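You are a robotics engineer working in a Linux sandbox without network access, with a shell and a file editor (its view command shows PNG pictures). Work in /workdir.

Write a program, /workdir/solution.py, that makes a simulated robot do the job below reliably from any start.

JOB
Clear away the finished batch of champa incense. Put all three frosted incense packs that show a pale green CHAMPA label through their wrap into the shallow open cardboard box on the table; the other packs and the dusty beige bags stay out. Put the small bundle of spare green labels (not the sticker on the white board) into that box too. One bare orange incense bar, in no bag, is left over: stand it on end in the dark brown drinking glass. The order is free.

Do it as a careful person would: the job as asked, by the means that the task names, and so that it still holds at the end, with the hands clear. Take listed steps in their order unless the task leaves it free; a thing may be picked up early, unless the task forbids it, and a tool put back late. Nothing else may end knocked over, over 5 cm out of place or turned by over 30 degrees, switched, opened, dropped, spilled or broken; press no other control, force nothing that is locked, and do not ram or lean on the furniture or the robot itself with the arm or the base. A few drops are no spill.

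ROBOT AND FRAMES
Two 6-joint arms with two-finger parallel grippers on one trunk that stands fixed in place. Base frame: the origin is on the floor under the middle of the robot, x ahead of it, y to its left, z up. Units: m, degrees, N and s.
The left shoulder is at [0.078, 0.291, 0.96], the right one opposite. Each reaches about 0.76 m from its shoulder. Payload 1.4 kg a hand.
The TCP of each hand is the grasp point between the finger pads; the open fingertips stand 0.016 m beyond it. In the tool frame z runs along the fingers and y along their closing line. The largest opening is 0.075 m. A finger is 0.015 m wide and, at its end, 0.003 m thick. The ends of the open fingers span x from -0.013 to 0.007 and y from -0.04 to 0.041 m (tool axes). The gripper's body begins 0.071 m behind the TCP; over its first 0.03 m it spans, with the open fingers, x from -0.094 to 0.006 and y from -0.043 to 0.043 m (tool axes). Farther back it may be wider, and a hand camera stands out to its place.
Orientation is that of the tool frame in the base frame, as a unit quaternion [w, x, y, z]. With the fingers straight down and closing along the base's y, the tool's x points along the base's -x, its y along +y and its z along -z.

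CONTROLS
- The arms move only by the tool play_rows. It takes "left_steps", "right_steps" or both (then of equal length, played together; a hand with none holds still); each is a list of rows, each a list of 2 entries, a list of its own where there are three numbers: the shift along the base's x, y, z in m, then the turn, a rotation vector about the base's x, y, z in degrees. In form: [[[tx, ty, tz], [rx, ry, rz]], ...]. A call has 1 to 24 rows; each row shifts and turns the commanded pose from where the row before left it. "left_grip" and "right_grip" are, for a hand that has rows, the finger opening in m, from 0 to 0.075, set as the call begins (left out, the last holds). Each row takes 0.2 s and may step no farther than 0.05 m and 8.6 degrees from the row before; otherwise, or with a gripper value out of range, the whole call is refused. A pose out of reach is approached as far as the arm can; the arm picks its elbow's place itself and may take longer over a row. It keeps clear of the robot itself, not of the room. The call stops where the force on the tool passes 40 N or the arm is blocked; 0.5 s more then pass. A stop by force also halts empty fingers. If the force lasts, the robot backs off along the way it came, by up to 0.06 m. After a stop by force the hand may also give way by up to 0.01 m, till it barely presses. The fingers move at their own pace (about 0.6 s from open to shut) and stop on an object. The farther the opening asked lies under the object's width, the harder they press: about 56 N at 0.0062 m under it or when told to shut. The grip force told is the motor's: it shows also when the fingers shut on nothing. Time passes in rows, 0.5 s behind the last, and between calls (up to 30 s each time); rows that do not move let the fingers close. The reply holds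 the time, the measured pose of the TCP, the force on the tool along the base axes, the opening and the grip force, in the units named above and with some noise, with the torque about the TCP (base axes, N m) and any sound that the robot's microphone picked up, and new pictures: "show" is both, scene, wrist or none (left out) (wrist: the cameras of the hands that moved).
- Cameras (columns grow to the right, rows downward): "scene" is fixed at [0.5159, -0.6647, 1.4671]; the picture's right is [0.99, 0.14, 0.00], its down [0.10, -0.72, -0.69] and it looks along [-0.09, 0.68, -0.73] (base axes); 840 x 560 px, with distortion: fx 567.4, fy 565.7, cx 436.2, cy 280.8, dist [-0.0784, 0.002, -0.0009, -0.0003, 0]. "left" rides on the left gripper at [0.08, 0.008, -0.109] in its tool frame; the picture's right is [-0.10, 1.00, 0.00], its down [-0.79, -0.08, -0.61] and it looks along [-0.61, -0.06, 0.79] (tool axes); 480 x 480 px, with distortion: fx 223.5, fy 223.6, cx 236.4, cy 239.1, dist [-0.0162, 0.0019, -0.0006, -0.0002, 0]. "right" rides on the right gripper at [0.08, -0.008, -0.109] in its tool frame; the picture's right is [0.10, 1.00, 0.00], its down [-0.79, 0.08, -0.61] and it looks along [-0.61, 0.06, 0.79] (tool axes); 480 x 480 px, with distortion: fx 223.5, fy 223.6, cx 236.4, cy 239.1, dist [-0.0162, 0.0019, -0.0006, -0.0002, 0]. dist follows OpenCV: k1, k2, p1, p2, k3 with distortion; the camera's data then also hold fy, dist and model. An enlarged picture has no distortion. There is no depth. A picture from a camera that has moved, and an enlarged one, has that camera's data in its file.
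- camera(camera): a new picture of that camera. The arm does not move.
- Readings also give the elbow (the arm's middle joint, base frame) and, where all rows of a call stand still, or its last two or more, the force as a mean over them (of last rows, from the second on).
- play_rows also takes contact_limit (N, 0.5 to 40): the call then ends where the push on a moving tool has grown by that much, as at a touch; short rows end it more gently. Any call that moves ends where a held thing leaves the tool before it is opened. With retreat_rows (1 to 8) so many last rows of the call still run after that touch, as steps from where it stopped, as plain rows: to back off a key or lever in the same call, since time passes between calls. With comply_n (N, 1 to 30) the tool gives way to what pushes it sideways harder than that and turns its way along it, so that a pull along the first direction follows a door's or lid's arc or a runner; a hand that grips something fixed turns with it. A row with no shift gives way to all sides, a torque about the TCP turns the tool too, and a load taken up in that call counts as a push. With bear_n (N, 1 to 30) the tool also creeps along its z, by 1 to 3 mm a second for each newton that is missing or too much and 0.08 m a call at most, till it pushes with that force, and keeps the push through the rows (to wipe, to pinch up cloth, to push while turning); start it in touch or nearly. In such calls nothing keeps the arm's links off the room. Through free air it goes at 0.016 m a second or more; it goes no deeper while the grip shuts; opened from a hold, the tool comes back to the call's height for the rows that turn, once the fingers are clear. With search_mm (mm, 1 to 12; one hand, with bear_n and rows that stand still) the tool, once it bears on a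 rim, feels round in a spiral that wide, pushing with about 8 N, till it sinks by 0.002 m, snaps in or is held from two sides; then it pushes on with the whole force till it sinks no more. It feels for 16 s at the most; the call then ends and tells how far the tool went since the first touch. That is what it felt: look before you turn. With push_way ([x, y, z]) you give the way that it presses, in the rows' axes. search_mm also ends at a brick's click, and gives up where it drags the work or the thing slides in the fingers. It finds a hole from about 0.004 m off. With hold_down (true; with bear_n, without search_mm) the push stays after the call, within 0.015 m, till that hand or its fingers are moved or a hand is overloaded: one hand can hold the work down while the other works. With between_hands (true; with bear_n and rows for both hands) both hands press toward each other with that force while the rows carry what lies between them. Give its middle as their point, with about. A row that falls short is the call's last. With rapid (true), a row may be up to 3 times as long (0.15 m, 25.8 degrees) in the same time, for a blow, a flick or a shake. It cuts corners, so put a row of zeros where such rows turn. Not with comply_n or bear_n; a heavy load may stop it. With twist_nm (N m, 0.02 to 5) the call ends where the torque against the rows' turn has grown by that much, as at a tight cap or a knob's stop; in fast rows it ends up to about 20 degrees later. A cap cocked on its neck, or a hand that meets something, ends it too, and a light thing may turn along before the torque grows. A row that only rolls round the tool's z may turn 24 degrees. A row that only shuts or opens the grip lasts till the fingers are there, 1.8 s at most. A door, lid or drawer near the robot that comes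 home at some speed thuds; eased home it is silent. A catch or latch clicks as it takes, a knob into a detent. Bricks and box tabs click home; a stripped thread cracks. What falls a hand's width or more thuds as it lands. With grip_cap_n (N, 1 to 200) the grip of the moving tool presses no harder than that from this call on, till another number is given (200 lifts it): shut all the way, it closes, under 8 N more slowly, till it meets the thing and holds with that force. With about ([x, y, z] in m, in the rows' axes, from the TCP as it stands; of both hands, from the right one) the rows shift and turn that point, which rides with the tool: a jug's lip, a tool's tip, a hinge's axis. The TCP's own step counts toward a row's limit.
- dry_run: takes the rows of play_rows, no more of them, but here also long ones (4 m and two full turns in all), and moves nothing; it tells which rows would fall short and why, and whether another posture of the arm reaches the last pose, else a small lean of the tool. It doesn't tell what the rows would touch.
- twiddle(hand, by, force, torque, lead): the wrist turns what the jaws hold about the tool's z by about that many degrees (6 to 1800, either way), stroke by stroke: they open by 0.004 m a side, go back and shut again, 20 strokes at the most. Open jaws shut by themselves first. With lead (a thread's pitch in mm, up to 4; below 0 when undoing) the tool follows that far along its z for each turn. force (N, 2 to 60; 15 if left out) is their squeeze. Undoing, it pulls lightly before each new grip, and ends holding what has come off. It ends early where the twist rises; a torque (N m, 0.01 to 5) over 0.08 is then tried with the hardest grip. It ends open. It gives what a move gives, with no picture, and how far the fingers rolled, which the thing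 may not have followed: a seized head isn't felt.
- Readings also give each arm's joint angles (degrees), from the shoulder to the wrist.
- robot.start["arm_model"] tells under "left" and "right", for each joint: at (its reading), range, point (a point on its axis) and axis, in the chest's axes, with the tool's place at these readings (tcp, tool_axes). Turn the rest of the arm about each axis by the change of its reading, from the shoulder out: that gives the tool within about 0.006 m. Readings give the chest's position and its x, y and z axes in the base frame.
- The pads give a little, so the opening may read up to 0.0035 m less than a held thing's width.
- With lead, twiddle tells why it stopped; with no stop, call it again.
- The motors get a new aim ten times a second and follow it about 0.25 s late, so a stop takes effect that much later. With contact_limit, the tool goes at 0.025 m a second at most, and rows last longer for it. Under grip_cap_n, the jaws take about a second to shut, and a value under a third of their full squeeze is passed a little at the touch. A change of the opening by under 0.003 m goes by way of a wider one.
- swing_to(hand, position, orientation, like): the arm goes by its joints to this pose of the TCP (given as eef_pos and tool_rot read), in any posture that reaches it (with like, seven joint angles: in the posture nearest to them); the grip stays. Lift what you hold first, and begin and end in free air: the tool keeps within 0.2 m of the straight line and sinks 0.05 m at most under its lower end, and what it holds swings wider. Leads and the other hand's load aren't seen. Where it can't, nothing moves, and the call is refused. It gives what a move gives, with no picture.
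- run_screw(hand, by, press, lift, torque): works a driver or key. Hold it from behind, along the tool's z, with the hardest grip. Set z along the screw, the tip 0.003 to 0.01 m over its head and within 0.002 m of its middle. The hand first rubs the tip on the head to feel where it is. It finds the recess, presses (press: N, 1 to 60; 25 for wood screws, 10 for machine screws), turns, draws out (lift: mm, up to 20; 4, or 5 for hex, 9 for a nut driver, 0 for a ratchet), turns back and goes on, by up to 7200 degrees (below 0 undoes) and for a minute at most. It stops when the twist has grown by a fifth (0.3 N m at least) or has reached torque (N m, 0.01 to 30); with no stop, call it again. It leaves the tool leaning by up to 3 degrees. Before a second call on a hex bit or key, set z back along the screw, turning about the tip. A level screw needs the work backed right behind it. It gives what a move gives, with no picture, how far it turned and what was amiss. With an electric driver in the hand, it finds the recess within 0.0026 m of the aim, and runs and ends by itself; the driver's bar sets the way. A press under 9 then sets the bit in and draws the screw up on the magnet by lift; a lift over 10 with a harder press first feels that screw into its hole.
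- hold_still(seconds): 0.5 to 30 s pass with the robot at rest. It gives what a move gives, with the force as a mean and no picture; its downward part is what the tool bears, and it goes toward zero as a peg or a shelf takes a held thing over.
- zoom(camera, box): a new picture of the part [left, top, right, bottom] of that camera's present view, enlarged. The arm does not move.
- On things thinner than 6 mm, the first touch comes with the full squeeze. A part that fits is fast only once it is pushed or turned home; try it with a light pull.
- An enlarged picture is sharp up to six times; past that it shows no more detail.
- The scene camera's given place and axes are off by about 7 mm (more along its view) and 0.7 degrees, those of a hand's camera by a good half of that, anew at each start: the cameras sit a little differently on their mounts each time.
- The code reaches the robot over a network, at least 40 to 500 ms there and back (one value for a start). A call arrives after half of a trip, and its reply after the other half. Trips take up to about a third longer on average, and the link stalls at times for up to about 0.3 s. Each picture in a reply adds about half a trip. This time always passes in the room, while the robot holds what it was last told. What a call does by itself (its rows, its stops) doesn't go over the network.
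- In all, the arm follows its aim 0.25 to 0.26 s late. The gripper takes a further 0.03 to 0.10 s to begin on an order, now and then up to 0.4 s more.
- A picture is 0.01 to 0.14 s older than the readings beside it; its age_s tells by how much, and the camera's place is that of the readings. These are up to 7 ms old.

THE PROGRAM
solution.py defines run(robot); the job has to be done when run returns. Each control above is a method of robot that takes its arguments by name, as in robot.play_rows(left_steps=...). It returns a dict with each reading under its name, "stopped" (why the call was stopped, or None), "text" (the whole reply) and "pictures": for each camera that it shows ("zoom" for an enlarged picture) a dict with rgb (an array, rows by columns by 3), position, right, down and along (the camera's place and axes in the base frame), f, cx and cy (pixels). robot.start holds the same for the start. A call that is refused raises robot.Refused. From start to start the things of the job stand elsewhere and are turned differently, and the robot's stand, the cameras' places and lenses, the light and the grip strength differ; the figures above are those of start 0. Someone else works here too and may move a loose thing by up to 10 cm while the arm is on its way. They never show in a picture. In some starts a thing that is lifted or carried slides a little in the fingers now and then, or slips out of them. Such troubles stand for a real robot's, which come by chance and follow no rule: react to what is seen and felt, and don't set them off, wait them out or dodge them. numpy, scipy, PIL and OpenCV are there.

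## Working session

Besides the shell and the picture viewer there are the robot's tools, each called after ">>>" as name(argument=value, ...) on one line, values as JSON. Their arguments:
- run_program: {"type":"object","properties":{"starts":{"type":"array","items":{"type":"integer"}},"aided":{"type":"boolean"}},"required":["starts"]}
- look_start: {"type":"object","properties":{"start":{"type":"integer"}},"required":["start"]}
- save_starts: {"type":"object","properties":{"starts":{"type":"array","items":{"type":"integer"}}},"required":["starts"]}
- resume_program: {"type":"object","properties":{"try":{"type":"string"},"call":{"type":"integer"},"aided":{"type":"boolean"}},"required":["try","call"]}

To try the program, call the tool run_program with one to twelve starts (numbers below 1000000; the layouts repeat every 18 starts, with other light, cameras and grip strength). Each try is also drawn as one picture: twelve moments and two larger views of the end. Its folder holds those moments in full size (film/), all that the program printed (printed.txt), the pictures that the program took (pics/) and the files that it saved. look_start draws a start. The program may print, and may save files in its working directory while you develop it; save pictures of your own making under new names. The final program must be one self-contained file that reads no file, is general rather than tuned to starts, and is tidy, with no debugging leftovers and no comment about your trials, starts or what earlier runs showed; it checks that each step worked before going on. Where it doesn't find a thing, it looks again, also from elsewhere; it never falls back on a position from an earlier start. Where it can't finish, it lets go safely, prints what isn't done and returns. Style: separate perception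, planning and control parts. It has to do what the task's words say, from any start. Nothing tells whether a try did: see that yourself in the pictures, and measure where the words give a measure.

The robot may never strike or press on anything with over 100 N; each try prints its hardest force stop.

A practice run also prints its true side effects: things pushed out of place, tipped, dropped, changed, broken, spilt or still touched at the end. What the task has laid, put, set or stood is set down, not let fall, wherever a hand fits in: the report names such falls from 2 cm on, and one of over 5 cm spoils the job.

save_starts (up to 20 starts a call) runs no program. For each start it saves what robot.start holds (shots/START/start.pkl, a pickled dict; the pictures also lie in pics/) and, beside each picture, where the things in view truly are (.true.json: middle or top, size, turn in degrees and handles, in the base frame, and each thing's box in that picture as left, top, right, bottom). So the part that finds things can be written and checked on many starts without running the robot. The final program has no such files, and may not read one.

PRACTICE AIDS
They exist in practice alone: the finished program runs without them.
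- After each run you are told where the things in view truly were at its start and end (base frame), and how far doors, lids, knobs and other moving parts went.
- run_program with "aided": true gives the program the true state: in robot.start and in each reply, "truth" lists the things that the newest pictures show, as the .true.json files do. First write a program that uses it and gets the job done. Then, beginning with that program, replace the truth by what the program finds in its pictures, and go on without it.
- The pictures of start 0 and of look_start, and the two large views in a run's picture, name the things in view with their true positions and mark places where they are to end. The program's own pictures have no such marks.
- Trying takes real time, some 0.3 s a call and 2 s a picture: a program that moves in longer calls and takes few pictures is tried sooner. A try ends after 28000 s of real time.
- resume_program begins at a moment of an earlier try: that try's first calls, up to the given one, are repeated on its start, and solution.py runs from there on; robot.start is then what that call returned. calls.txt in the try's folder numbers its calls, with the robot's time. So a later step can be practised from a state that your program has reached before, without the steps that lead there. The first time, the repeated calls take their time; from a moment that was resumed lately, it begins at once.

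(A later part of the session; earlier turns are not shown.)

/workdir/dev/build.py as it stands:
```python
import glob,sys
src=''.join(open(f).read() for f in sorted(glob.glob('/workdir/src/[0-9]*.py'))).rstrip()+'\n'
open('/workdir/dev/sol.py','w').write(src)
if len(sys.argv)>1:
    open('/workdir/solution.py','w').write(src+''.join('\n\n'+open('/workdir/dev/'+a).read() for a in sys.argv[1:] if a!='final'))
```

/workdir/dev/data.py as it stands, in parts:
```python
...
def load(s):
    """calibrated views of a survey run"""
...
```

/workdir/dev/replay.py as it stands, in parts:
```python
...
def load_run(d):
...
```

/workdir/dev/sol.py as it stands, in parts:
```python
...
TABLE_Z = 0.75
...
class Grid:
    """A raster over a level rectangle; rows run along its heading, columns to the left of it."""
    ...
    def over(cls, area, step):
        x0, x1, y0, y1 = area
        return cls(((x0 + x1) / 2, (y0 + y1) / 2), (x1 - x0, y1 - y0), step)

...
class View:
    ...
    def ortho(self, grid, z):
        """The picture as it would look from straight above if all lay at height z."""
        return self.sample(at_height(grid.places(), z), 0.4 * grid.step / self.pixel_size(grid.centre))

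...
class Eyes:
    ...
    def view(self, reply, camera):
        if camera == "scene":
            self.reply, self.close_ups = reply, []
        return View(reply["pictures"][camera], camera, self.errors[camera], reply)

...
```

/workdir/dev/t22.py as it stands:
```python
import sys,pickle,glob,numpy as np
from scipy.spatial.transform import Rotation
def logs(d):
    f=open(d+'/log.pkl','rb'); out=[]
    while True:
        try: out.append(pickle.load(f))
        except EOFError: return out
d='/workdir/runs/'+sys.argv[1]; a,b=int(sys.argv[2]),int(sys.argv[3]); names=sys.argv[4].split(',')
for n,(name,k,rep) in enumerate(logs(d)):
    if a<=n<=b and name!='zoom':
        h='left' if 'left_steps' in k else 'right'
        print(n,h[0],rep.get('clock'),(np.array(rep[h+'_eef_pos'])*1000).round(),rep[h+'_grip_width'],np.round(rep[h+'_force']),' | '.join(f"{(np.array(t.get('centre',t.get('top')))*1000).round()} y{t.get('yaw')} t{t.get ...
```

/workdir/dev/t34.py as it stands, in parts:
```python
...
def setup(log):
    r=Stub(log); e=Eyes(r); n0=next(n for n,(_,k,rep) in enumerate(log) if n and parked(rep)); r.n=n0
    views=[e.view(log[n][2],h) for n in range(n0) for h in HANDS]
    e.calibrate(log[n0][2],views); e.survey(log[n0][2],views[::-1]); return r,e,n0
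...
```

View /workdir/runs/013_start90/film.png

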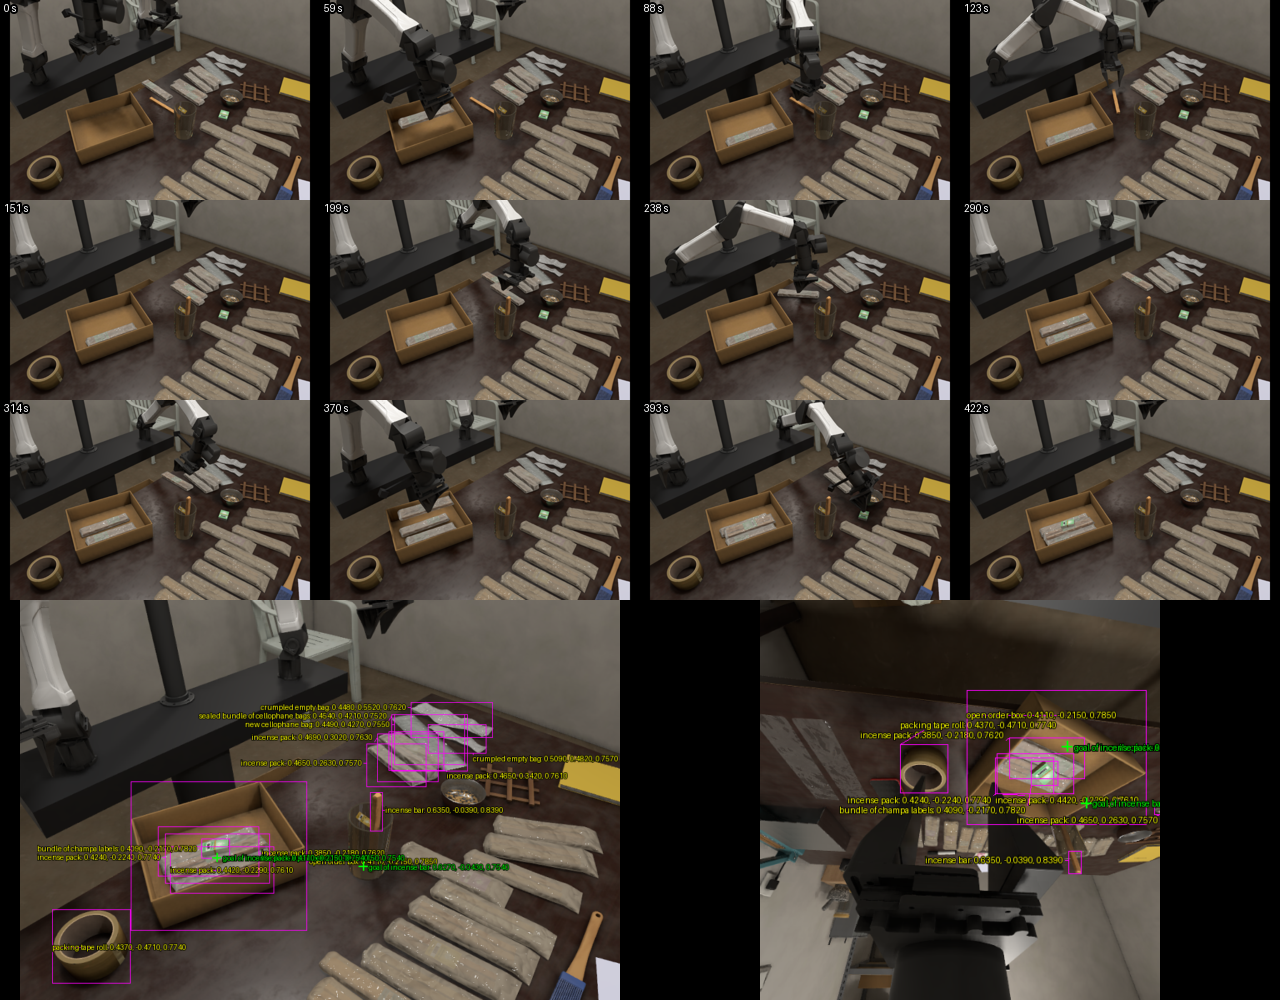

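```bash
cd /workdir/dev; python t22.py 013_start90 0 170 tape | awk 'NF>0' | grep -n 'y' | cut -c1-260 | head -80
```

```text
1:0 r 0.0 [ 293. -160. 1011.] 0.0752 [ 0.  0. -0.] [ 437. -471.  774.] y-90.0 t0
2:1 l 1.8 [427. 158. 942.] 0.0751 [-6.  2. -2.] [300.  35. 750.] y-90.0 t0 | [300. -21. 750.] y-84.0 t0
4:3 l 7.8 [243. 441. 998.] 0.0751 [3. 0. 1.] [ 437. -471.  774.] y-90.0 t0
5:10 r 42.6 [360. 109. 856.] 0.072 [-2. -3. -1.] [300.  35. 750.] y-90.0 t0 | [300. -21. 750.] y-84.0 t0
6:11 r 45.6 [359. 114. 814.] 0.072 [-0. -1.  1.] [300.  35. 750.] y-90.0 t0 | [300. -21. 750.] y-84.0 t0
7:12 r 47.6 [360. 115. 811.] 0.072 [ 1. -0.  2.] [300.  35. 750.] y-90.0 t0 | [300. -21. 750.] y-84.0 t0
8:13 r 50.5 [356. 111. 780.] 0.072 [0. 1. 0.] [300.  35. 750.] y-90.0 t0 | [300. -21. 750.] y-84.0 t0
9:14 r 52.3 [356. 114. 777.] 0.0718 [4. 4. 9.] [300.  35. 750.] y-90.0 t0 | [300. -21. 750.] y-84.0 t0
10:15 r 54.0 [356. 114. 777.] 0.0355 [2. 1. 9.] [300.  35. 750.] y-90.0 t0 | [300. -21. 750.] y-84.0 t0
11:16 r 55.5 [358. 113. 847.] 0.0356 [ 0. -1. -2.] [300.  35. 750.] y-90.0 t0 | [300. -21. 750.] y-84.0 t0
12:17 r 59.1 [ 440. -218.  867.] 0.0356 [ 7.  1. -0.] [ 437. -471.  774.] y-90.0 t0
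13:18 r 61.8 [ 442. -218.  854.] 0.0356 [ 2. -0.  1.] [ 437. -471.  774.] y-90.0 t0
14:19 r 66.5 [ 445. -217.  776.] 0.0356 [3. 0. 2.] [ 437. -471.  774.] y-90.0 t0
15:20 r 67.6 [ 445. -217.  777.] 0.0476 [-2. -1. -0.] [ 437. -471.  774.] y-90.0 t0
16:21 r 69.1 [ 442. -218.  877.] 0.0476 [-0. -1. -2.] [ 437. -471.  774.] y-90.0 t0
17:22 r 72.3 [ 250. -440.  992.] 0.0476 [2. 0. 2.] [ 437. -471.  774.] y-90.0 t0
18:23 l 86.1 [446.  16. 842.] 0.0458 [-6.  4. -0.] [ 437. -471.  774.] y-90.0 t0
19:24 l 88.5 [450.  13. 810.] 0.0458 [-0. -0.  1.] [ 437. -471.  774.] y-90.0 t0
20:25 l 89.9 [445.  16. 795.] 0.0458 [ 4. -2.  0.] [ 437. -471.  774.] y-90.0 t0
21:26 l 91.1 [447.  15. 792.] 0.0458 [ 3. -1. -1.] [ 437. -471.  774.] y-90.0 t0
22:27 l 93.0 [450.  13. 773.] 0.0458 [-6.  2.  2.] [ 437. -471.  774.] y-90.0 t0
23:28 l 94.1 [450.  13. 772.] 0.0136 [ 1. -1.  2.] [ 437. -471.  774.] y-90.0 t0
24:29 l 95.4 [450.  17. 846.] 0.0136 [-2.  0. -2.] [ 437. -471.  774.] y-90.0 t0
25:30 l 98.2 [402.  30. 836.] 0.0136 [ 6. -3. -1.] [300.  35. 750.] y-90.0 t0 | [300. -21. 750.] y-84.0 t0 | [ 437. -471.  774.] y-90.0 t0
26:31 l 100.4 [402.  23. 827.] 0.0136 [ 5. -3.  0.] [300.  35. 750.] y-90.0 t0 | [300. -21. 750.] y-84.0 t0 | [ 437. -471.  774.] y-90.0 t0
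27:32 l 101.5 [402.  23. 826.] 0.0256 [ 3. -1.  1.] [300.  35. 750.] y-90.0 t0 | [300. -21. 750.] y-84.0 t0 | [ 437. -471.  774.] y-90.0 t0
28:33 l 102.6 [400.  24. 826.] 0.0001 [-2.  4.  1.] [300.  35. 750.] y-90.0 t0 | [300. -21. 750.] y-84.0 t0 | [ 437. -471.  774.] y-90.0 t0
29:34 l 103.8 [399.  27. 872.] 0.0001 [ 0. -0. -2.] [300.  35. 750.] y-90.0 t0 | [300. -21. 750.] y-84.0 t0 | [ 437. -471.  774.] y-90.0 t0
30:35 l 107.7 [ 257.  446. 1007.] 0.0001 [3. 2. 2.] [ 437. -471.  774.] y-90.0 t0
31:36 r 120.0 [355.  78. 847.] 0.0457 [-4. -9. -1.] [300.  35. 750.] y-90.0 t0 | [300. -21. 750.] y-84.0 t0
32:37 r 122.6 [351.  81. 813.] 0.0457 [ 0. -2. -0.] [300.  35. 750.] y-90.0 t0 | [300. -21. 750.] y-84.0 t0
33:38 r 124.0 [347.  83. 803.] 0.0457 [-3. -6.  0.] [300.  35. 750.] y-90.0 t0 | [300. -21. 750.] y-84.0 t0
34:39 r 126.2 [349.  92. 776.] 0.0457 [-2. -2.  4.] [300.  35. 750.] y-90.0 t0 | [300. -21. 750.] y-84.0 t0
35:40 r 127.3 [350.  94. 775.] 0.0136 [-2. -5.  4.] [300.  35. 750.] y-90.0 t0 | [300. -21. 750.] y-84.0 t0
36:41 r 128.8 [350.  90. 845.] 0.0135 [ 1.  0. -2.] [300.  35. 750.] y-90.0 t0 | [300. -21. 750.] y-84.0 t0
43:50 r 151.2 [ 252. -436.  993.] 0.0433 [ 3. -1.  3.] [ 437. -471.  774.] y-90.0 t0
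49:61 l 177.2 [477. 194. 773.] 0.008 [ 4. -1. -2.] [ 437. -471.  774.] y-90.0 t0
50:62 l 178.4 [475. 194. 852.] 0.008 [-1.  2. -3.] [ 437. -471.  774.] y-90.0 t0
51:63 l 181.8 [ 257.  447. 1012.] 0.008 [3. 1. 1.] [ 437. -471.  774.] y-90.0 t0
52:68 l 195.8 [489. 153. 849.] 0.0695 [-6.  3.  0.] [ 437. -471.  774.] y-90.0 t0
57:73 l 205.9 [495. 150. 843.] 0.034 [ 1. -1. -1.] [ 437. -471.  774.] y-90.0 t0
58:74 l 208.6 [397.  62. 839.] 0.034 [ 4. -2. -1.] [300.  35. 750.] y-90.0 t0 | [ 437. -471.  774.] y-90.0 t0
59:75 l 210.7 [395.  64. 829.] 0.034 [ 3. -2. -1.] [300.  35. 750.] y-90.0 t0 | [ 437. -471.  774.] y-90.0 t0
60:76 l 214.9 [396.  61. 770.] 0.034 [-0.  0. -0.] [300.  35. 750.] y-90.0 t0 | [ 437. -471.  774.] y-90.0 t0
61:77 l 216.3 [396.  61. 770.] 0.0459 [-1.  0.  1.] [300.  35. 750.] y-90.0 t0 | [ 437. -471.  774.] y-90.0 t0
62:78 l 217.6 [393.  65. 847.] 0.0459 [-1.  0. -2.] [300.  35. 750.] y-90.0 t0 | [ 437. -471.  774.] y-90.0 t0
63:79 l 221.2 [ 254.  444. 1002.] 0.0459 [1. 1. 2.] [ 437. -471.  774.] y-90.0 t0
64:85 r 235.3 [382.  96. 854.] 0.0723 [-5. -7. -0.] [300.  35. 750.] y-90.0 t0
65:86 r 237.9 [381.  97. 814.] 0.0723 [ 1. -0.  2.] [300.  35. 750.] y-90.0 t0
66:87 r 239.7 [382.  96. 809.] 0.0723 [-1. -2.  1.] [300.  35. 750.] y-90.0 t0
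67:88 r 242.1 [381.  96. 776.] 0.0725 [0. 1. 6.] [300.  35. 750.] y-90.0 t0
71:92 r 248.5 [ 378. -194.  865.] 0.0456 [ 6.  3. -1.] [ 437. -471.  774.] y-90.0 t0
72:93 r 249.6 [ 378. -194.  865.] 0.0 [ 2.  1. -0.] [ 437. -471.  774.] y-90.0 t0
73:94 r 250.7 [ 374. -196.  869.] 0.0 [ 0.  0. -2.] [ 437. -471.  774.] y-90.0 t0
74:95 r 254.2 [ 255. -435.  992.] 0.0 [ 2. -1.  2.] [ 437. -471.  774.] y-90.0 t0
75:96 r 265.2 [ 386. -132.  911.] 0.062 [-4. -1. -1.] [300. -21. 750.] y-84.0 t0
76:97 r 268.1 [ 393. -130.  845.] 0.062 [-1.  1.  2.] [300. -21. 750.] y-84.0 t0 | [ 437. -471.  774.] y-90.0 t0
77:98 r 269.9 [ 392. -130.  839.] 0.062 [0. 1. 3.] [300. -21. 750.] y-84.0 t0 | [ 437. -471.  774.] y-90.0 t0
78:99 r 271.9 [ 392. -132.  805.] 0.062 [0. 0. 2.] [300. -21. 750.] y-84.0 t0 | [ 437. -471.  774.] y-90.0 t0
79:100 r 273.3 [ 392. -132.  804.] 0.0335 [0. 1. 2.] [300. -21. 750.] y-84.0 t0 | [ 437. -471.  774.] y-90.0 t0
80:101 r 274.8 [ 393. -134.  900.] 0.0335 [ 0.  1. -2.] [300. -21. 750.] y-84.0 t0
81:102 r 277.1 [ 377. -203.  862.] 0.0335 [-4. -1.  0.] [ 437. -471.  774.] y-90.0 t0
82:103 r 279.3 [ 381. -208.  852.] 0.0335 [0. 1. 1.] [ 437. -471.  774.] y-90.0 t0
83:104 r 284.2 [ 377. -210.  769.] 0.0335 [0. 1. 1.] [ 437. -471.  774.] y-90.0 t0
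84:105 r 285.2 [ 379. -211.  769.] 0.0456 [1. 1. 0.] [ 437. -471.  774.] y-90.0 t0
85:106 r 286.7 [ 379. -212.  867.] 0.0456 [ 0.  1. -2.] [ 437. -471.  774.] y-90.0 t0
86:107 r 290.1 [ 254. -436.  987.] 0.0456 [ 4. -2.  2.] [ 437. -471.  774.] y-90.0 t0
87:108 l 297.7 [386. 211. 838.] 0.066 [-3.  2. -0.] [ 437. -471.  774.] y-90.0 t0
88:109 l 300.0 [390. 212. 800.] 0.066 [ 0. -0.  2.] [ 437. -471.  774.] y-90.0 t0
89:110 l 302.0 [390. 210. 874.] 0.066 [ 2.  1. -1.] [ 437. -471.  774.] y-90.0 t0
90:111 l 304.9 [ 254.  445. 1000.] 0.066 [2. 0. 2.] [ 437. -471.  774.] y-90.0 t0
91:112 l 313.8 [391. 211. 836.] 0.066 [-5.  2.  1.] [300. -21. 750.] y-84.0 t0 | [ 437. -471.  774.] y-90.0 t0
92:113 l 316.2 [390. 212. 795.] 0.066 [ 0. -0.  1.] [ 437. -471.  774.] y-90.0 t0
93:114 l 318.2 [388. 202. 785.] 0.066 [0. 0. 1.] [ 437. -471.  774.] y-90.0 t0
94:115 l 320.5 [385. 202. 766.] 0.066 [ 2. -1.  0.] [ 437. -471.  774.] y-90.0 t0
95:116 l 321.9 [386. 201. 763.] 0.0659 [ 6. -1.  7.] [ 437. -471.  774.] y-90.0 t0
96:117 l 323.5 [386. 204. 763.] 0.0417 [ 2. -0.  7.] [ 437. -471.  774.] y-90.0 t0
97:118 l 325.0 [385. 205. 834.] 0.0417 [-0. -0. -2.] [ 437. -471.  774.] y-90.0 t0
98:119 l 329.2 [356. 122. 825.] 0.0417 [ 3. -3. -1.] [ 437. -471.  774.] y-90.0 t0
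99:120 l 331.4 [354. 113. 813.] 0.0417 [-0.  1.  1.] [ 437. -471.  774.] y-90.0 t0
```

```bash
cd /workdir/dev; python t22.py 013_start90 84 170 tape | grep '750.\]\|y-8' | cut -c1-200 | tail -22; python - <<'E'
import json,glob,collections
for s in sorted(glob.glob('/workdir/shots/*'), key=lambda p:int(p.split('/')[-1]) if p.split('/')[-1].isdigit() else -1)[:20]:
    seen={}
    for f in glob.glob(s+'/**/*.true.json',recursive=True):
        d=json.load(open(f))
        L=d if isinstance(d,list) else d.get('things',d)
        for t in L:
            if 'strip' in t['name'] or 'slip' in t['name']: seen[(t['name'],tuple(t.get('centre',t.get('top'))))]=(t.get('size'),t.get('yaw'))
    print(s,seen)
E
```

```text
85 r 235.3 [382.  96. 854.] 0.0723 [-5. -7. -0.] [300.  35. 750.] y-90.0 t0
86 r 237.9 [381.  97. 814.] 0.0723 [ 1. -0.  2.] [300.  35. 750.] y-90.0 t0
87 r 239.7 [382.  96. 809.] 0.0723 [-1. -2.  1.] [300.  35. 750.] y-90.0 t0
88 r 242.1 [381.  96. 776.] 0.0725 [0. 1. 6.] [300.  35. 750.] y-90.0 t0
96 r 265.2 [ 386. -132.  911.] 0.062 [-4. -1. -1.] [300. -21. 750.] y-84.0 t0
97 r 268.1 [ 393. -130.  845.] 0.062 [-1.  1.  2.] [300. -21. 750.] y-84.0 t0 | [ 437. -471.  774.] y-90.0 t0
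98 r 269.9 [ 392. -130.  839.] 0.062 [0. 1. 3.] [300. -21. 750.] y-84.0 t0 | [ 437. -471.  774.] y-90.0 t0
99 r 271.9 [ 392. -132.  805.] 0.062 [0. 0. 2.] [300. -21. 750.] y-84.0 t0 | [ 437. -471.  774.] y-90.0 t0
100 r 273.3 [ 392. -132.  804.] 0.0335 [0. 1. 2.] [300. -21. 750.] y-84.0 t0 | [ 437. -471.  774.] y-90.0 t0
101 r 274.8 [ 393. -134.  900.] 0.0335 [ 0.  1. -2.] [300. -21. 750.] y-84.0 t0
112 l 313.8 [391. 211. 836.] 0.066 [-5.  2.  1.] [300. -21. 750.] y-84.0 t0 | [ 437. -471.  774.] y-90.0 t0
/workdir/shots/0 {('label slip', (0.529, 0.065, 0.751)): (None, None)}
/workdir/shots/1 {('label slip', (0.479, 0.065, 0.751)): (None, None)}
/workdir/shots/2 {('tape strip', (0.25, 0.085, 0.75)): ([0.016, 0.024, 0.0], -90.0), ('label slip', (0.479, 0.115, 0.751)): (None, None)}
/workdir/shots/3 {('tape strip', (0.3, 0.085, 0.75)): ([0.016, 0.024, 0.0], -90.0), ('tape strip', (0.3, 0.029, 0.75)): ([0.016, 0.024, 0.0], -84.0), ('label slip', (0.529, 0.115, 0.751)): (None, None)}
/workdir/shots/4 {('tape strip', (0.2, 0.085, 0.75)): ([0.016, 0.024, 0.0], -90.0), ('tape strip', (0.2, 0.029, 0.75)): ([0.016, 0.024, 0.0], -84.0), ('label slip', (0.429, 0.115, 0.75)): (None, None)}
/workdir/shots/5 {('tape strip', (0.3, 0.035, 0.75)): ([0.016, 0.024, 0.0], -90.0), ('label slip', (0.529, 0.065, 0.751)): (None, None)}
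/workdir/shots/6 {('tape strip', (0.25, 0.035, 0.75)): ([0.016, 0.024, 0.0], -90.0), ('tape strip', (0.25, -0.021, 0.75)): ([0.016, 0.024, 0.0], -84.0), ('label slip', (0.479, 0.065, 0.751)): (None, None)}
/workdir/shots/7 {('tape strip', (0.25, 0.035, 0.75)): ([0.016, 0.024, 0.0], -90.0), ('tape strip', (0.25, -0.021, 0.75)): ([0.016, 0.024, 0.0], -84.0), ('label slip', (0.479, 0.065, 0.751)): (None, None)}
/workdir/shots/8 {('tape strip', (0.3, 0.085, 0.75)): ([0.016, 0.024, 0.0], -90.0), ('tape strip', (0.3, 0.029, 0.75)): ([0.016, 0.024, 0.0], -84.0), ('label slip', (0.529, 0.115, 0.751)): (None, None)}
/workdir/shots/9 {('tape strip', (0.25, 0.035, 0.75)): ([0.016, 0.024, 0.0], -90.0), ('tape strip', (0.25, -0.021, 0.75)): ([0.016, 0.024, 0.0], -84.0), ('label slip', (0.479, 0.065, 0.751)): (None, None)}
/workdir/shots/10 {('tape strip', (0.2, 0.029, 0.75)): ([0.016, 0.024, 0.0], -84.0), ('tape strip', (0.2, 0.085, 0.75)): ([0.016, 0.024, 0.0], -90.0), ('label slip', (0.429, 0.115, 0.751)): (None, None)}
/workdir/shots/11 {('tape strip', (0.25, 0.085, 0.75)): ([0.016, 0.024, 0.0], -90.0), ('tape strip', (0.25, 0.029, 0.75)): ([0.016, 0.024, 0.0], -84.0), ('label slip', (0.479, 0.115, 0.751)): (None, None)}
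/workdir/shots/12 {('label slip', (0.529, 0.065, 0.751)): (None, None)}
/workdir/shots/13 {('tape strip', (0.25, 0.035, 0.75)): ([0.016, 0.024, 0.0], -90.0), ('tape strip', (0.25, -0.021, 0.75)): ([0.016, 0.024, 0.0], -84.0), ('label slip', (0.479, 0.065, 0.751)): (None, None)}
/workdir/shots/14 {('tape strip', (0.25, 0.085, 0.75)): ([0.016, 0.024, 0.0], -90.0), ('tape strip', (0.25, 0.029, 0.75)): ([0.016, 0.024, 0.0], -84.0), ('label slip', (0.479, 0.115, 0.75)): (None, None)}
/workdir/shots/15 {('label slip', (0.529, 0.065, 0.751)): (None, None)}
/workdir/shots/16 {('tape strip', (0.25, 0.085, 0.75)): ([0.016, 0.024, 0.0], -90.0), ('label slip', (0.479, 0.115, 0.751)): (None, None)}
/workdir/shots/17 {('tape strip', (0.25, 0.035, 0.75)): ([0.016, 0.024, 0.0], -90.0), ('tape strip', (0.25, -0.021, 0.75)): ([0.016, 0.024, 0.0], -84.0), ('label slip', (0.479, 0.065, 0.751)): (None, None)}
```

```bash
cd /workdir; ls runs/013_start90/pics | head -60 | tr '\n' ' '; cat dev/replay.py; cat dev/t34.py
```

```text
000_left.json 000_left.png 000_right.json 000_right.png 000_scene.json 000_scene.png 001_left.json 001_left.png 001_right.json 001_right.png 002_left.json 002_left.png 002_right.json 002_right.png 003_scene.json 003_scene.png 004_zoom.json 004_zoom.png 006_zoom.json 006_zoom.png 007_zoom.json 007_zoom.png 008_zoom.json 008_zoom.png 009_zoom.json 009_zoom.png 010_zoom.json 010_zoom.png 011_right.json 011_right.png 011_scene.json 011_scene.png 012_right.json 012_right.png 012_scene.json 012_scene.png 019_right.json 019_right.png 019_scene.json 019_scene.png 025_scene.json 025_scene.png 026_left.json 026_left.png 026_scene.json 026_scene.png 027_left.json 027_left.png 027_scene.json 027_scene.png 034_left.json 034_left.png 034_scene.json 034_scene.png 040_scene.json 040_scene.png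 041_right.json 041_right.png 041_scene.json 041_scene.png import pickle, cv2, numpy as np, os, json
def load_run(d):
    d = d if os.path.isdir(d) else '/workdir/runs/' + d
    f = open(d + '/log.pkl', 'rb'); out = []
    while True:
        try: out.append(pickle.load(f))
        except EOFError: break
    import glob
    files = {}
    for fn in sorted(glob.glob(d + '/pics/*.png')): files.setdefault(os.path.basename(fn)[4:-4], []).append(fn)
    for n, (name, k, rep) in enumerate(out):
        for c, p in rep.get('pictures', {}).items():
            if files.get(c): p['file'] = files[c].pop(0); p['rgb'] = cv2.imread(p['file'])[..., ::-1].copy()
    return out
class Done(BaseException): pass
class Replay:
    class Refused(Exception): pass
    def __init__(s, log, stop=None): s.log = log; s.start = log[0][2]; s.n = 0; s.stop = stop
    def play_rows(s, **k):
        s.n += 1
        while s.n < len(s.log) and s.log[s.n][0] != 'play_rows': s.n += 1
        if s.n >= len(s.log) or (s.stop and s.n > s.stop): raise Done()
        return s.log[s.n][2]
    def zoom(s, camera, box):
        best, n = (0.5, None), s.n + 1
        while n < len(s.log) and s.log[n][0] == 'zoom':
            b = s.log[n][1]['box']
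            i = max(0, min(b[2], box[2]) - max(b[0], box[0])) * max(0, min(b[3], box[3]) - max(b[1], box[1]))
            i /= (box[2] - box[0]) * (box[3] - box[1])
            if i > best[0] and s.log[n][1]['camera'] == camera: best = (i, s.log[n][2])
            n += 1
        return best[1] or {'pictures': {'zoom': s.log[s.n][2]['pictures'][camera]}}
"""the survey after each slip of a run, against the truth"""
import sys,time
from sol import *
import sol
from replay import *
np.set_printoptions(precision=0,suppress=True,linewidth=200)
def th(t): return f'{t.kind} {t.centre*1000} {np.degrees(t.heading):.0f} s{t.score:.2f} z{t.foot*1000:.0f} tilt{np.degrees(t.tilt):.0f}'+' F'*t.fallen
class Stub(Replay): pass
def parked(rep): return 'scene' in rep.get('pictures',{}) and all(abs(rep[h+'_eef_pos'][1])>0.4 for h in HANDS)
def setup(log):
    r=Stub(log); e=Eyes(r); n0=next(n for n,(_,k,rep) in enumerate(log) if n and parked(rep)); r.n=n0
    views=[e.view(log[n][2],h) for n in range(n0) for h in HANDS]
    e.calibrate(log[n0][2],views); e.survey(log[n0][2],views[::-1]); return r,e,n0
if __name__=='__main__':
    log=load_run(sys.argv[1]); r,e,n0=setup(log); a,b=int(sys.argv[2]),int(sys.argv[3]); xy=np.array(eval(sys.argv[4]))/1000
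    e.scene.loose=[]; r.n=a; e.survey(log[a][2]); print([th(t) for t in e.scene.loose])
    t=min(e.scene.loose,key=lambda t:np.linalg.norm(t.centre-xy)); e.scene.loose.remove(t); e.scene.dropped[t.kind]=t
    before=e.overview; r.n=b; t0=time.time(); e.survey(log[b][2],slipped=t); print(time.time()-t0,[th(t) for t in e.scene.loose])
    cv2.imwrite('/workdir/pics/v.png',np.hstack([arrivals(before,e.overview,t).pixels[...,:3],paleness(e.overview).pixels[...,:3]]))
    e.scene.loose=[x for x in e.scene.loose if not x.fallen]
    print([th(x) for x in e._find_fallen(t,e.overview,paleness(e.overview),e.scene.unexplained)])
```

```bash
cd /workdir/dev; cat > /tmp/v.py <<'E'
from sol import *
from replay import *
from t34 import setup
log=load_run('013_start90'); r,e,n0=setup(log)
g=Grid.over((0.2,0.5,-0.12,0.2),0.001)
ims=[]
for n,c in [(1,'left'),(3,'scene'),(10,'right'),(79,'scene'),(85,'right'),(86,'right'),(96,'right'),(112,'left')]:
    v=e.view(log[n][2],c); rgb,seen=v.ortho(g,TABLE_Z); im=np.clip(255*(rgb/255)**0.6,0,255).astype(np.uint8)[::-1,::-1,::-1].copy()
    cv2.putText(im,f'{n} {c}',(5,15),0,0.5,(0,255,0)); ims.append(im)
cv2.imwrite('/workdir/pics/v.png',np.vstack([np.hstack(ims[:4]),np.hstack(ims[4:])]))
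E
python build.py; PYTHONPATH=. python /tmp/v.py
```

```text
Traceback (most recent call last):
  File "/tmp/v.py", line 1, in <module>
    from sol import *
  File "/workdir/dev/sol.py", line 13, in <module>
    import cv2
ModuleNotFoundError: No module named 'cv2'
```

View /workdir/pics/v.png

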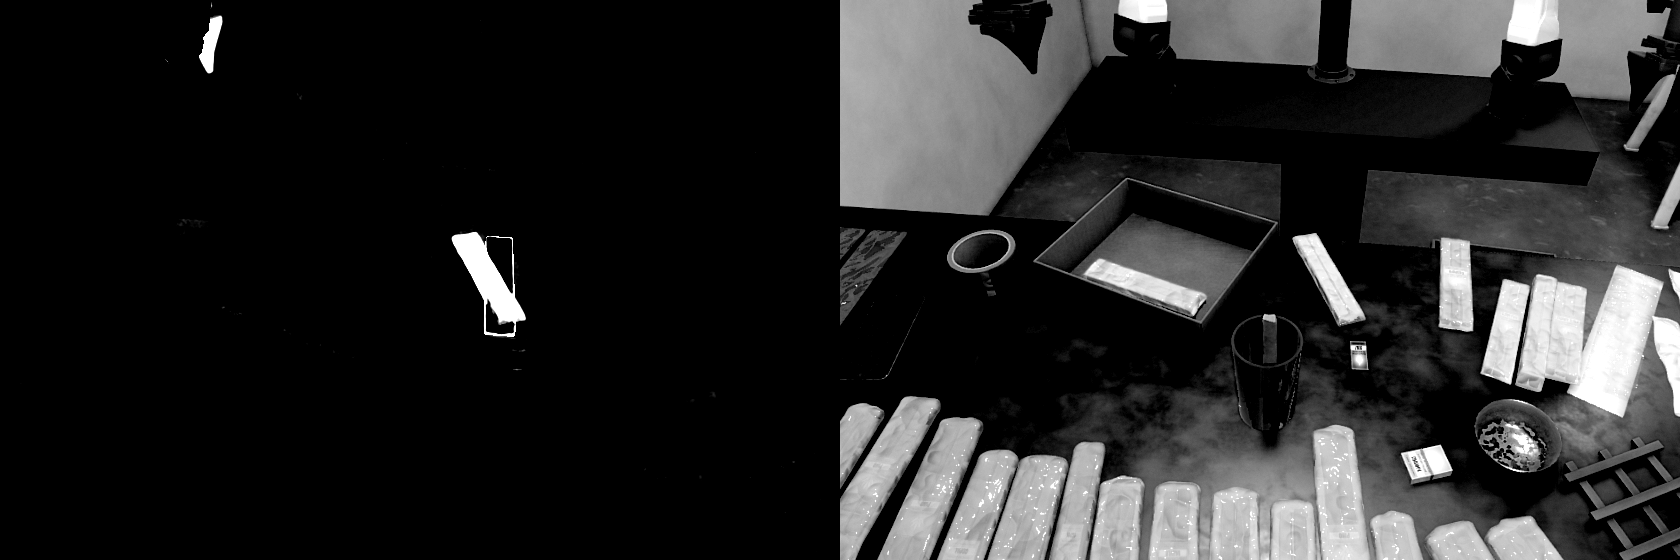

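```bash
cd /workdir/dev; cp /tmp/v.py v1.py; python v1.py
```

```text
(no output)
```

View /workdir/pics/v.png

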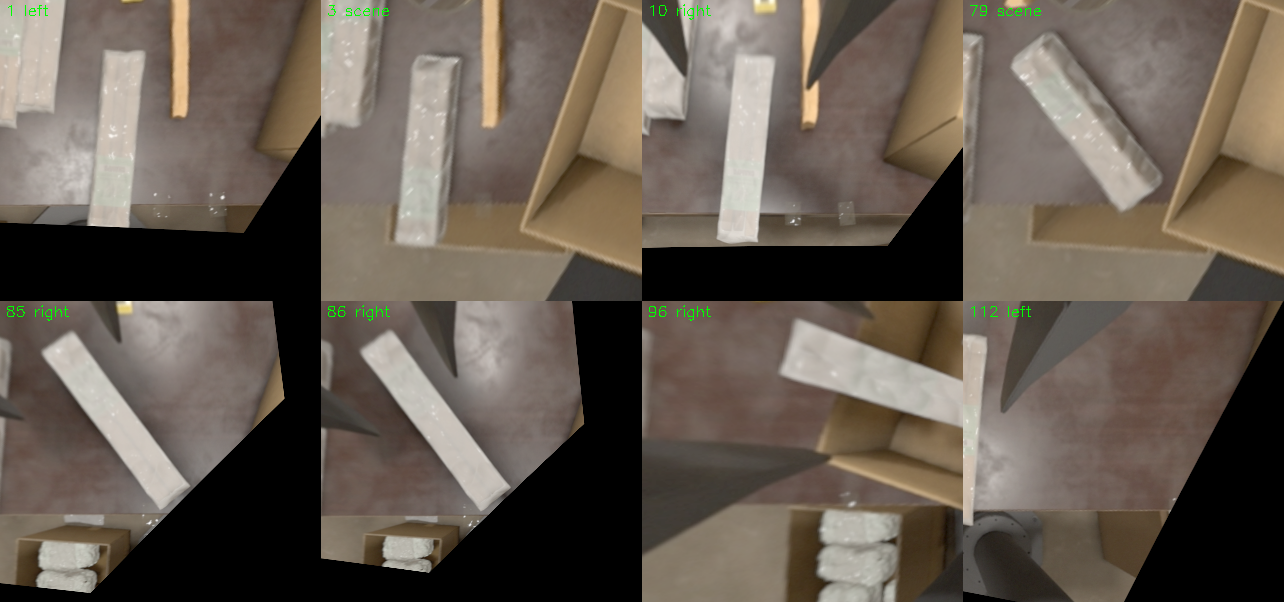

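```bash
cd /workdir/dev; sed -n '/INJECT/,$p' ../runs/013_start85/trace.txt | grep -v '^find_holders\|^survey\|^locate' | cut -c1-190 | sed -n 1,75p; cat fake.py | head -70
```

```text
#### INJECT call 1 row 8 of 13
   #28 right rows 2 wall 9/400 t 94.5 p [436. -88. 880.] F [8. 8. 0.] w 0.046  
   #29 right rows 1 wall 2/402 t 95.6 p [435. -89. 880.] F [ 2.  1. -1.] w 0.0  
note !!!! it has slipped from the fingers
   #30 right rows 2 wall 4/406 t 96.8 p [435. -89. 897.] F [-2. -2. -1.] w 0.0  
   #31 right rows 16 wall 33/440 t 101.1 p [ 240. -436. 1008.] F [ 2. -1.  2.] w 0.0  
find_fallen scene pack [406. -68.] 117 s0.67 z791 tilt 24
next_action ==== put pack [406. -68.] 117 s0.67 z791 tilt 24 F right pitch 27 at [410. -76. 805.] open 69 to [ 385. -133.  770.] cost 0.3
   #34 right rows 17 wall 38/495 t 118.1 p [403. -79. 916.] F [-4. -2. -1.] w 0.0695  
   #35 right rows 4 wall 9/508 t 121.0 p [408. -76. 843.] F [-0.  1.  2.] w 0.0695  
confirm None | wrist: None like 0.05 0.52
note !!!! it is not where it was seen
   #36 right rows 2 wall 5/513 t 123.0 p [405. -78. 871.] F [ 0.  1. -1.] w 0.0695  
   #37 right rows 17 wall 34/548 t 127.5 p [ 243. -436. 1007.] F [ 2. -0.  2.] w 0.0695  
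find_fallen scene pack [398. -80.] 114 s0.42 z788 tilt 22
next_action ==== put pack [398. -80.] 114 s0.42 z788 tilt 22 F right pitch -19 at [400. -84. 804.] open 69 to [ 385. -133.  770.] cost 0.3
   #42 right rows 12 wall 28/593 t 143.9 p [398. -85. 913.] F [-4. -1.  0.] w 0.0695  
   #43 right rows 4 wall 10/603 t 146.8 p [404. -82. 845.] F [-0. -1.  2.] w 0.0695  
confirm pack [398. -80.] 114 s0.42 z788 tilt 22 F | wrist: pack [392. -64.] -67 s0.59 z788 tilt 0 like 0.18 0.97
   #44 right rows 2 wall 4/608 t 148.7 p [403. -82. 841.] F [ 0. -1.  0.] w 0.0695  
   #45 right rows 4 wall 17/624 t 151.1 p [402. -81. 802.] F [-1.  0.  1.] w 0.0695  
touch_down height -4.5 off [ 0.  0. -4.]
   #46 right rows 1 wall 2/626 t 152.4 p [401. -81. 800.] F [-0. -1.  1.] w 0.0346  
   #47 right rows 4 wall 9/635 t 154.0 p [398. -82. 909.] F [-2. -0. -3.] w 0.0346  
   #48 right rows 23 wall 45/681 t 159.8 p [ 382. -131.  874.] F [2. 2. 0.] w 0.0346  
   #49 right rows 2 wall 6/688 t 162.2 p [ 381. -131.  867.] F [4. 2. 1.] w 0.0346  
   #50 right rows 11 wall 52/739 t 167.7 p [ 379. -132.  770.] F [1. 1. 1.] w 0.0346 stopped in row 11 (right hand): the force on the tool changed by as much as was asked; the 
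touch_down height -1.9 off [-2. -0. -2.]
   #51 right rows 1 wall 3/743 t 168.8 p [ 378. -133.  771.] F [-0. -0.  1.] w 0.0464  
   #52 right rows 4 wall 10/753 t 170.4 p [ 376. -135.  876.] F [ 0.  0. -0.] w 0.0464  
   #53 right rows 14 wall 28/781 t 174.3 p [ 242. -438. 1002.] F [ 3. -1.  2.] w 0.0464  
covers_box_floor 0.7661317855923523
next_action ==== put pack [432. 109.] -4 s0.94 left pitch 27 at [402. 111. 766.] open 72 to [445. -83. 770.] cost 1.0
   #54 left rows 12 wall 30/822 t 185.2 p [404. 108. 843.] F [ 3. -1.  1.] w 0.0716  
   #55 left rows 4 wall 9/832 t 187.8 p [407. 105. 801.] F [ 0. -0.  2.] w 0.0716  
confirm pack [432. 108.] -5 s0.94 | wrist: pack [433. 108.] -5 s0.60 like 0.83 0.96
   #56 left rows 2 wall 4/837 t 189.6 p [407. 105. 798.] F [-1.  0.  3.] w 0.0716  
   #57 left rows 5 wall 21/858 t 192.3 p [400. 106. 767.] F [-1. -1.  1.] w 0.0716 stopped in row 5 (left hand): the force on the tool changed by as much as was asked; the c 
   #58 left rows 3 wall 13/871 t 194.3 p [400. 106. 768.] F [ 0. -0.  1.] w 0.0716 stopped in row 3 (left hand): the force on the tool changed by as much as was asked; the c 
touch_down height 3.9 off [-0.  1.  4.]
   #59 left rows 1 wall 1/872 t 196.0 p [400. 106. 768.] F [-1.  1.  1.] w 0.0357  
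   #60 left rows 3 wall 8/880 t 197.4 p [397. 108. 842.] F [-1.  1. -3.] w 0.0357  
   #61 left rows 13 wall 26/906 t 201.3 p [441. -87. 871.] F [-2.  1. -0.] w 0.0357  
   #62 left rows 1 wall 6/914 t 203.4 p [437. -84. 855.] F [ 4. -5.  0.] w 0.0357  
#### INJECT call 2 row 1 of 2
   #63 left rows 1 wall 2/916 t 204.6 p [438. -85. 857.] F [-3.  2. -1.] w 0.0477  
   #64 left rows 1 wall 1/917 t 206.2 p [438. -85. 858.] F [-4.  3. -1.] w 0.0  
note !!!! it has slipped from the fingers
   #65 left rows 2 wall 5/921 t 207.4 p [438. -85. 875.] F [-3.  1. -1.] w 0.0  
   #66 left rows 17 wall 34/956 t 211.9 p [244. 434. 998.] F [2. 2. 2.] w 0.0  
find_fallen scene pack [ 443. -113.] 95 s0.57 z754 tilt 0
next_action ==== put pack [ 443. -113.] 95 s0.57 z754 tilt 0 F right pitch -15 at [ 443. -114.  771.] open 62 to [ 447. -114.  771.] cost 1.4
   #67 right rows 14 wall 33/997 t 223.0 p [ 445. -117.  874.] F [-4. -1.  0.] w 0.0623  
   #68 right rows 4 wall 10/1007 t 225.8 p [ 449. -115.  806.] F [0. 0. 2.] w 0.0623  
confirm pack [ 442. -115.] 97 s0.57 z754 tilt 0 F | wrist: pack [ 442. -116.] -83 s0.51 z754 tilt 0 like 0.69 0.88
   #69 right rows 2 wall 5/1013 t 227.6 p [ 446. -116.  796.] F [-2. -0.  1.] w 0.0623  
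   #70 right rows 4 wall 17/1030 t 229.9 p [ 446. -112.  770.] F [-2. -2.  6.] w 0.0623  
touch_down height -2.3 off [ 3.  0. -2.]
   #71 right rows 1 wall 2/1032 t 231.1 p [ 444. -111.  770.] F [-4. -2.  6.] w 0.0361  
   #72 right rows 4 wall 10/1042 t 232.7 p [ 444. -113.  875.] F [ 4.  2. -2.] w 0.0359  
   #73 right rows 7 wall 18/1060 t 235.3 p [ 450. -117.  876.] F [-2. -2.  2.] w 0.0359  
   #74 right rows 2 wall 5/1066 t 237.7 p [ 450. -114.  868.] F [0. 0. 0.] w 0.0359  
   #75 right rows 11 wall 57/1124 t 243.3 p [ 449. -106.  772.] F [ 1.  0. -0.] w 0.0359 stopped in row 11 (right hand): the force on the tool changed by as much as was asked; the 
touch_down height -1.1 off [ 1.  4. -1.]
   #76 right rows 1 wall 1/1125 t 244.5 p [ 451. -106.  772.] F [ 2. -0.  1.] w 0.0479  
   #77 right rows 4 wall 9/1134 t 246.0 p [ 449. -106.  876.] F [-0.  1. -2.] w 0.0479  
   #78 right rows 14 wall 35/1169 t 250.0 p [ 243. -435. 1001.] F [ 2. -1.  1.] w 0.0479  
covers_box_floor 0.723730437559885
next_action ==== put pack [428. 193.] -7 s0.72 left pitch 21 at [411. 195. 766.] open 75 to [394. -97. 784.] cost 2.0
   #79 left rows 10 wall 29/1204 t 258.2 p [410. 189. 839.] F [0. 0. 1.] w 0.0749  
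   #80 left rows 4 wall 10/1215 t 260.9 p [412. 189. 798.] F [-1. -0.  2.] w 0.0749  
confirm pack [428. 193.] -8 s0.72 | wrist: pack [428. 193.] -8 s0.69 like 0.83 0.96
   #81 left rows 2 wall 5/1221 t 262.9 p [412. 190. 790.] F [1. 1. 1.] w 0.0749  
   #82 left rows 4 wall 20/1242 t 265.2 p [409. 191. 767.] F [-1.  0.  1.] w 0.0749 stopped in row 4 (left hand): the force on the tool changed by as much as was asked; the c 
touch_down height 1.9 off [1. 0. 2.]
# dry test of the logic on recorded survey pictures (no physics)
import sys,pickle,glob,os,numpy as np
from scipy.spatial.transform import Rotation as Rot
os.chdir('/tmp'); sys.path.insert(0,'/workdir'); import solution as S
L=pickle.load(open(glob.glob(f'/workdir/runs/00[67]_start{sys.argv[1]}/log.pkl')[0],'rb'))
class R:
    Refused=KeyError; start=L[0][1]; n=0
    def __init__(s): s.p={h:S.read_pose(s.start,h) for h in S.HANDS}; s.w={h:0.075 for h in S.HANDS}
    def play_rows(s,show='none',**k):
        s.n+=1; r=dict(L[min(s.n,2)][1]); r['pictures']={**L[1][1]['pictures'],**L[2][1]['pictures']}
        if s.n>int(sys.argv[2]): raise SystemExit
        for h in S.HANDS:
            for t,v in k.get(h+'_steps',[]):
                assert np.linalg.norm(t)<=0.05 and np.linalg.norm(v)<=8.6,(t,v); s.p[h]=(s.p[h][0]+t,S.turn(np.radians(v))@s.p[h][1])
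            if h+'_grip' in k: s.w[h]=k[h+'_grip'] or (0.013 if s.n<11 else 0.035)
            if s.n>2: r[h+'_eef_pos']=s.p[h][0].tolist(); r[h+'_tool_rot']=np.roll(Rot.from_matrix(s.p[h][1]).as_quat(),1).tolist(); r[h+'_grip_width']=s.w[h]
        return r
    def zoom(s,camera,box): return {'pictures':{'zoom':L[2][1]['pictures']['scene']}}
S.Job.FIRST_LOOKS=S.Job.FIRST_LOOKS[:1]; S.run(R())
```

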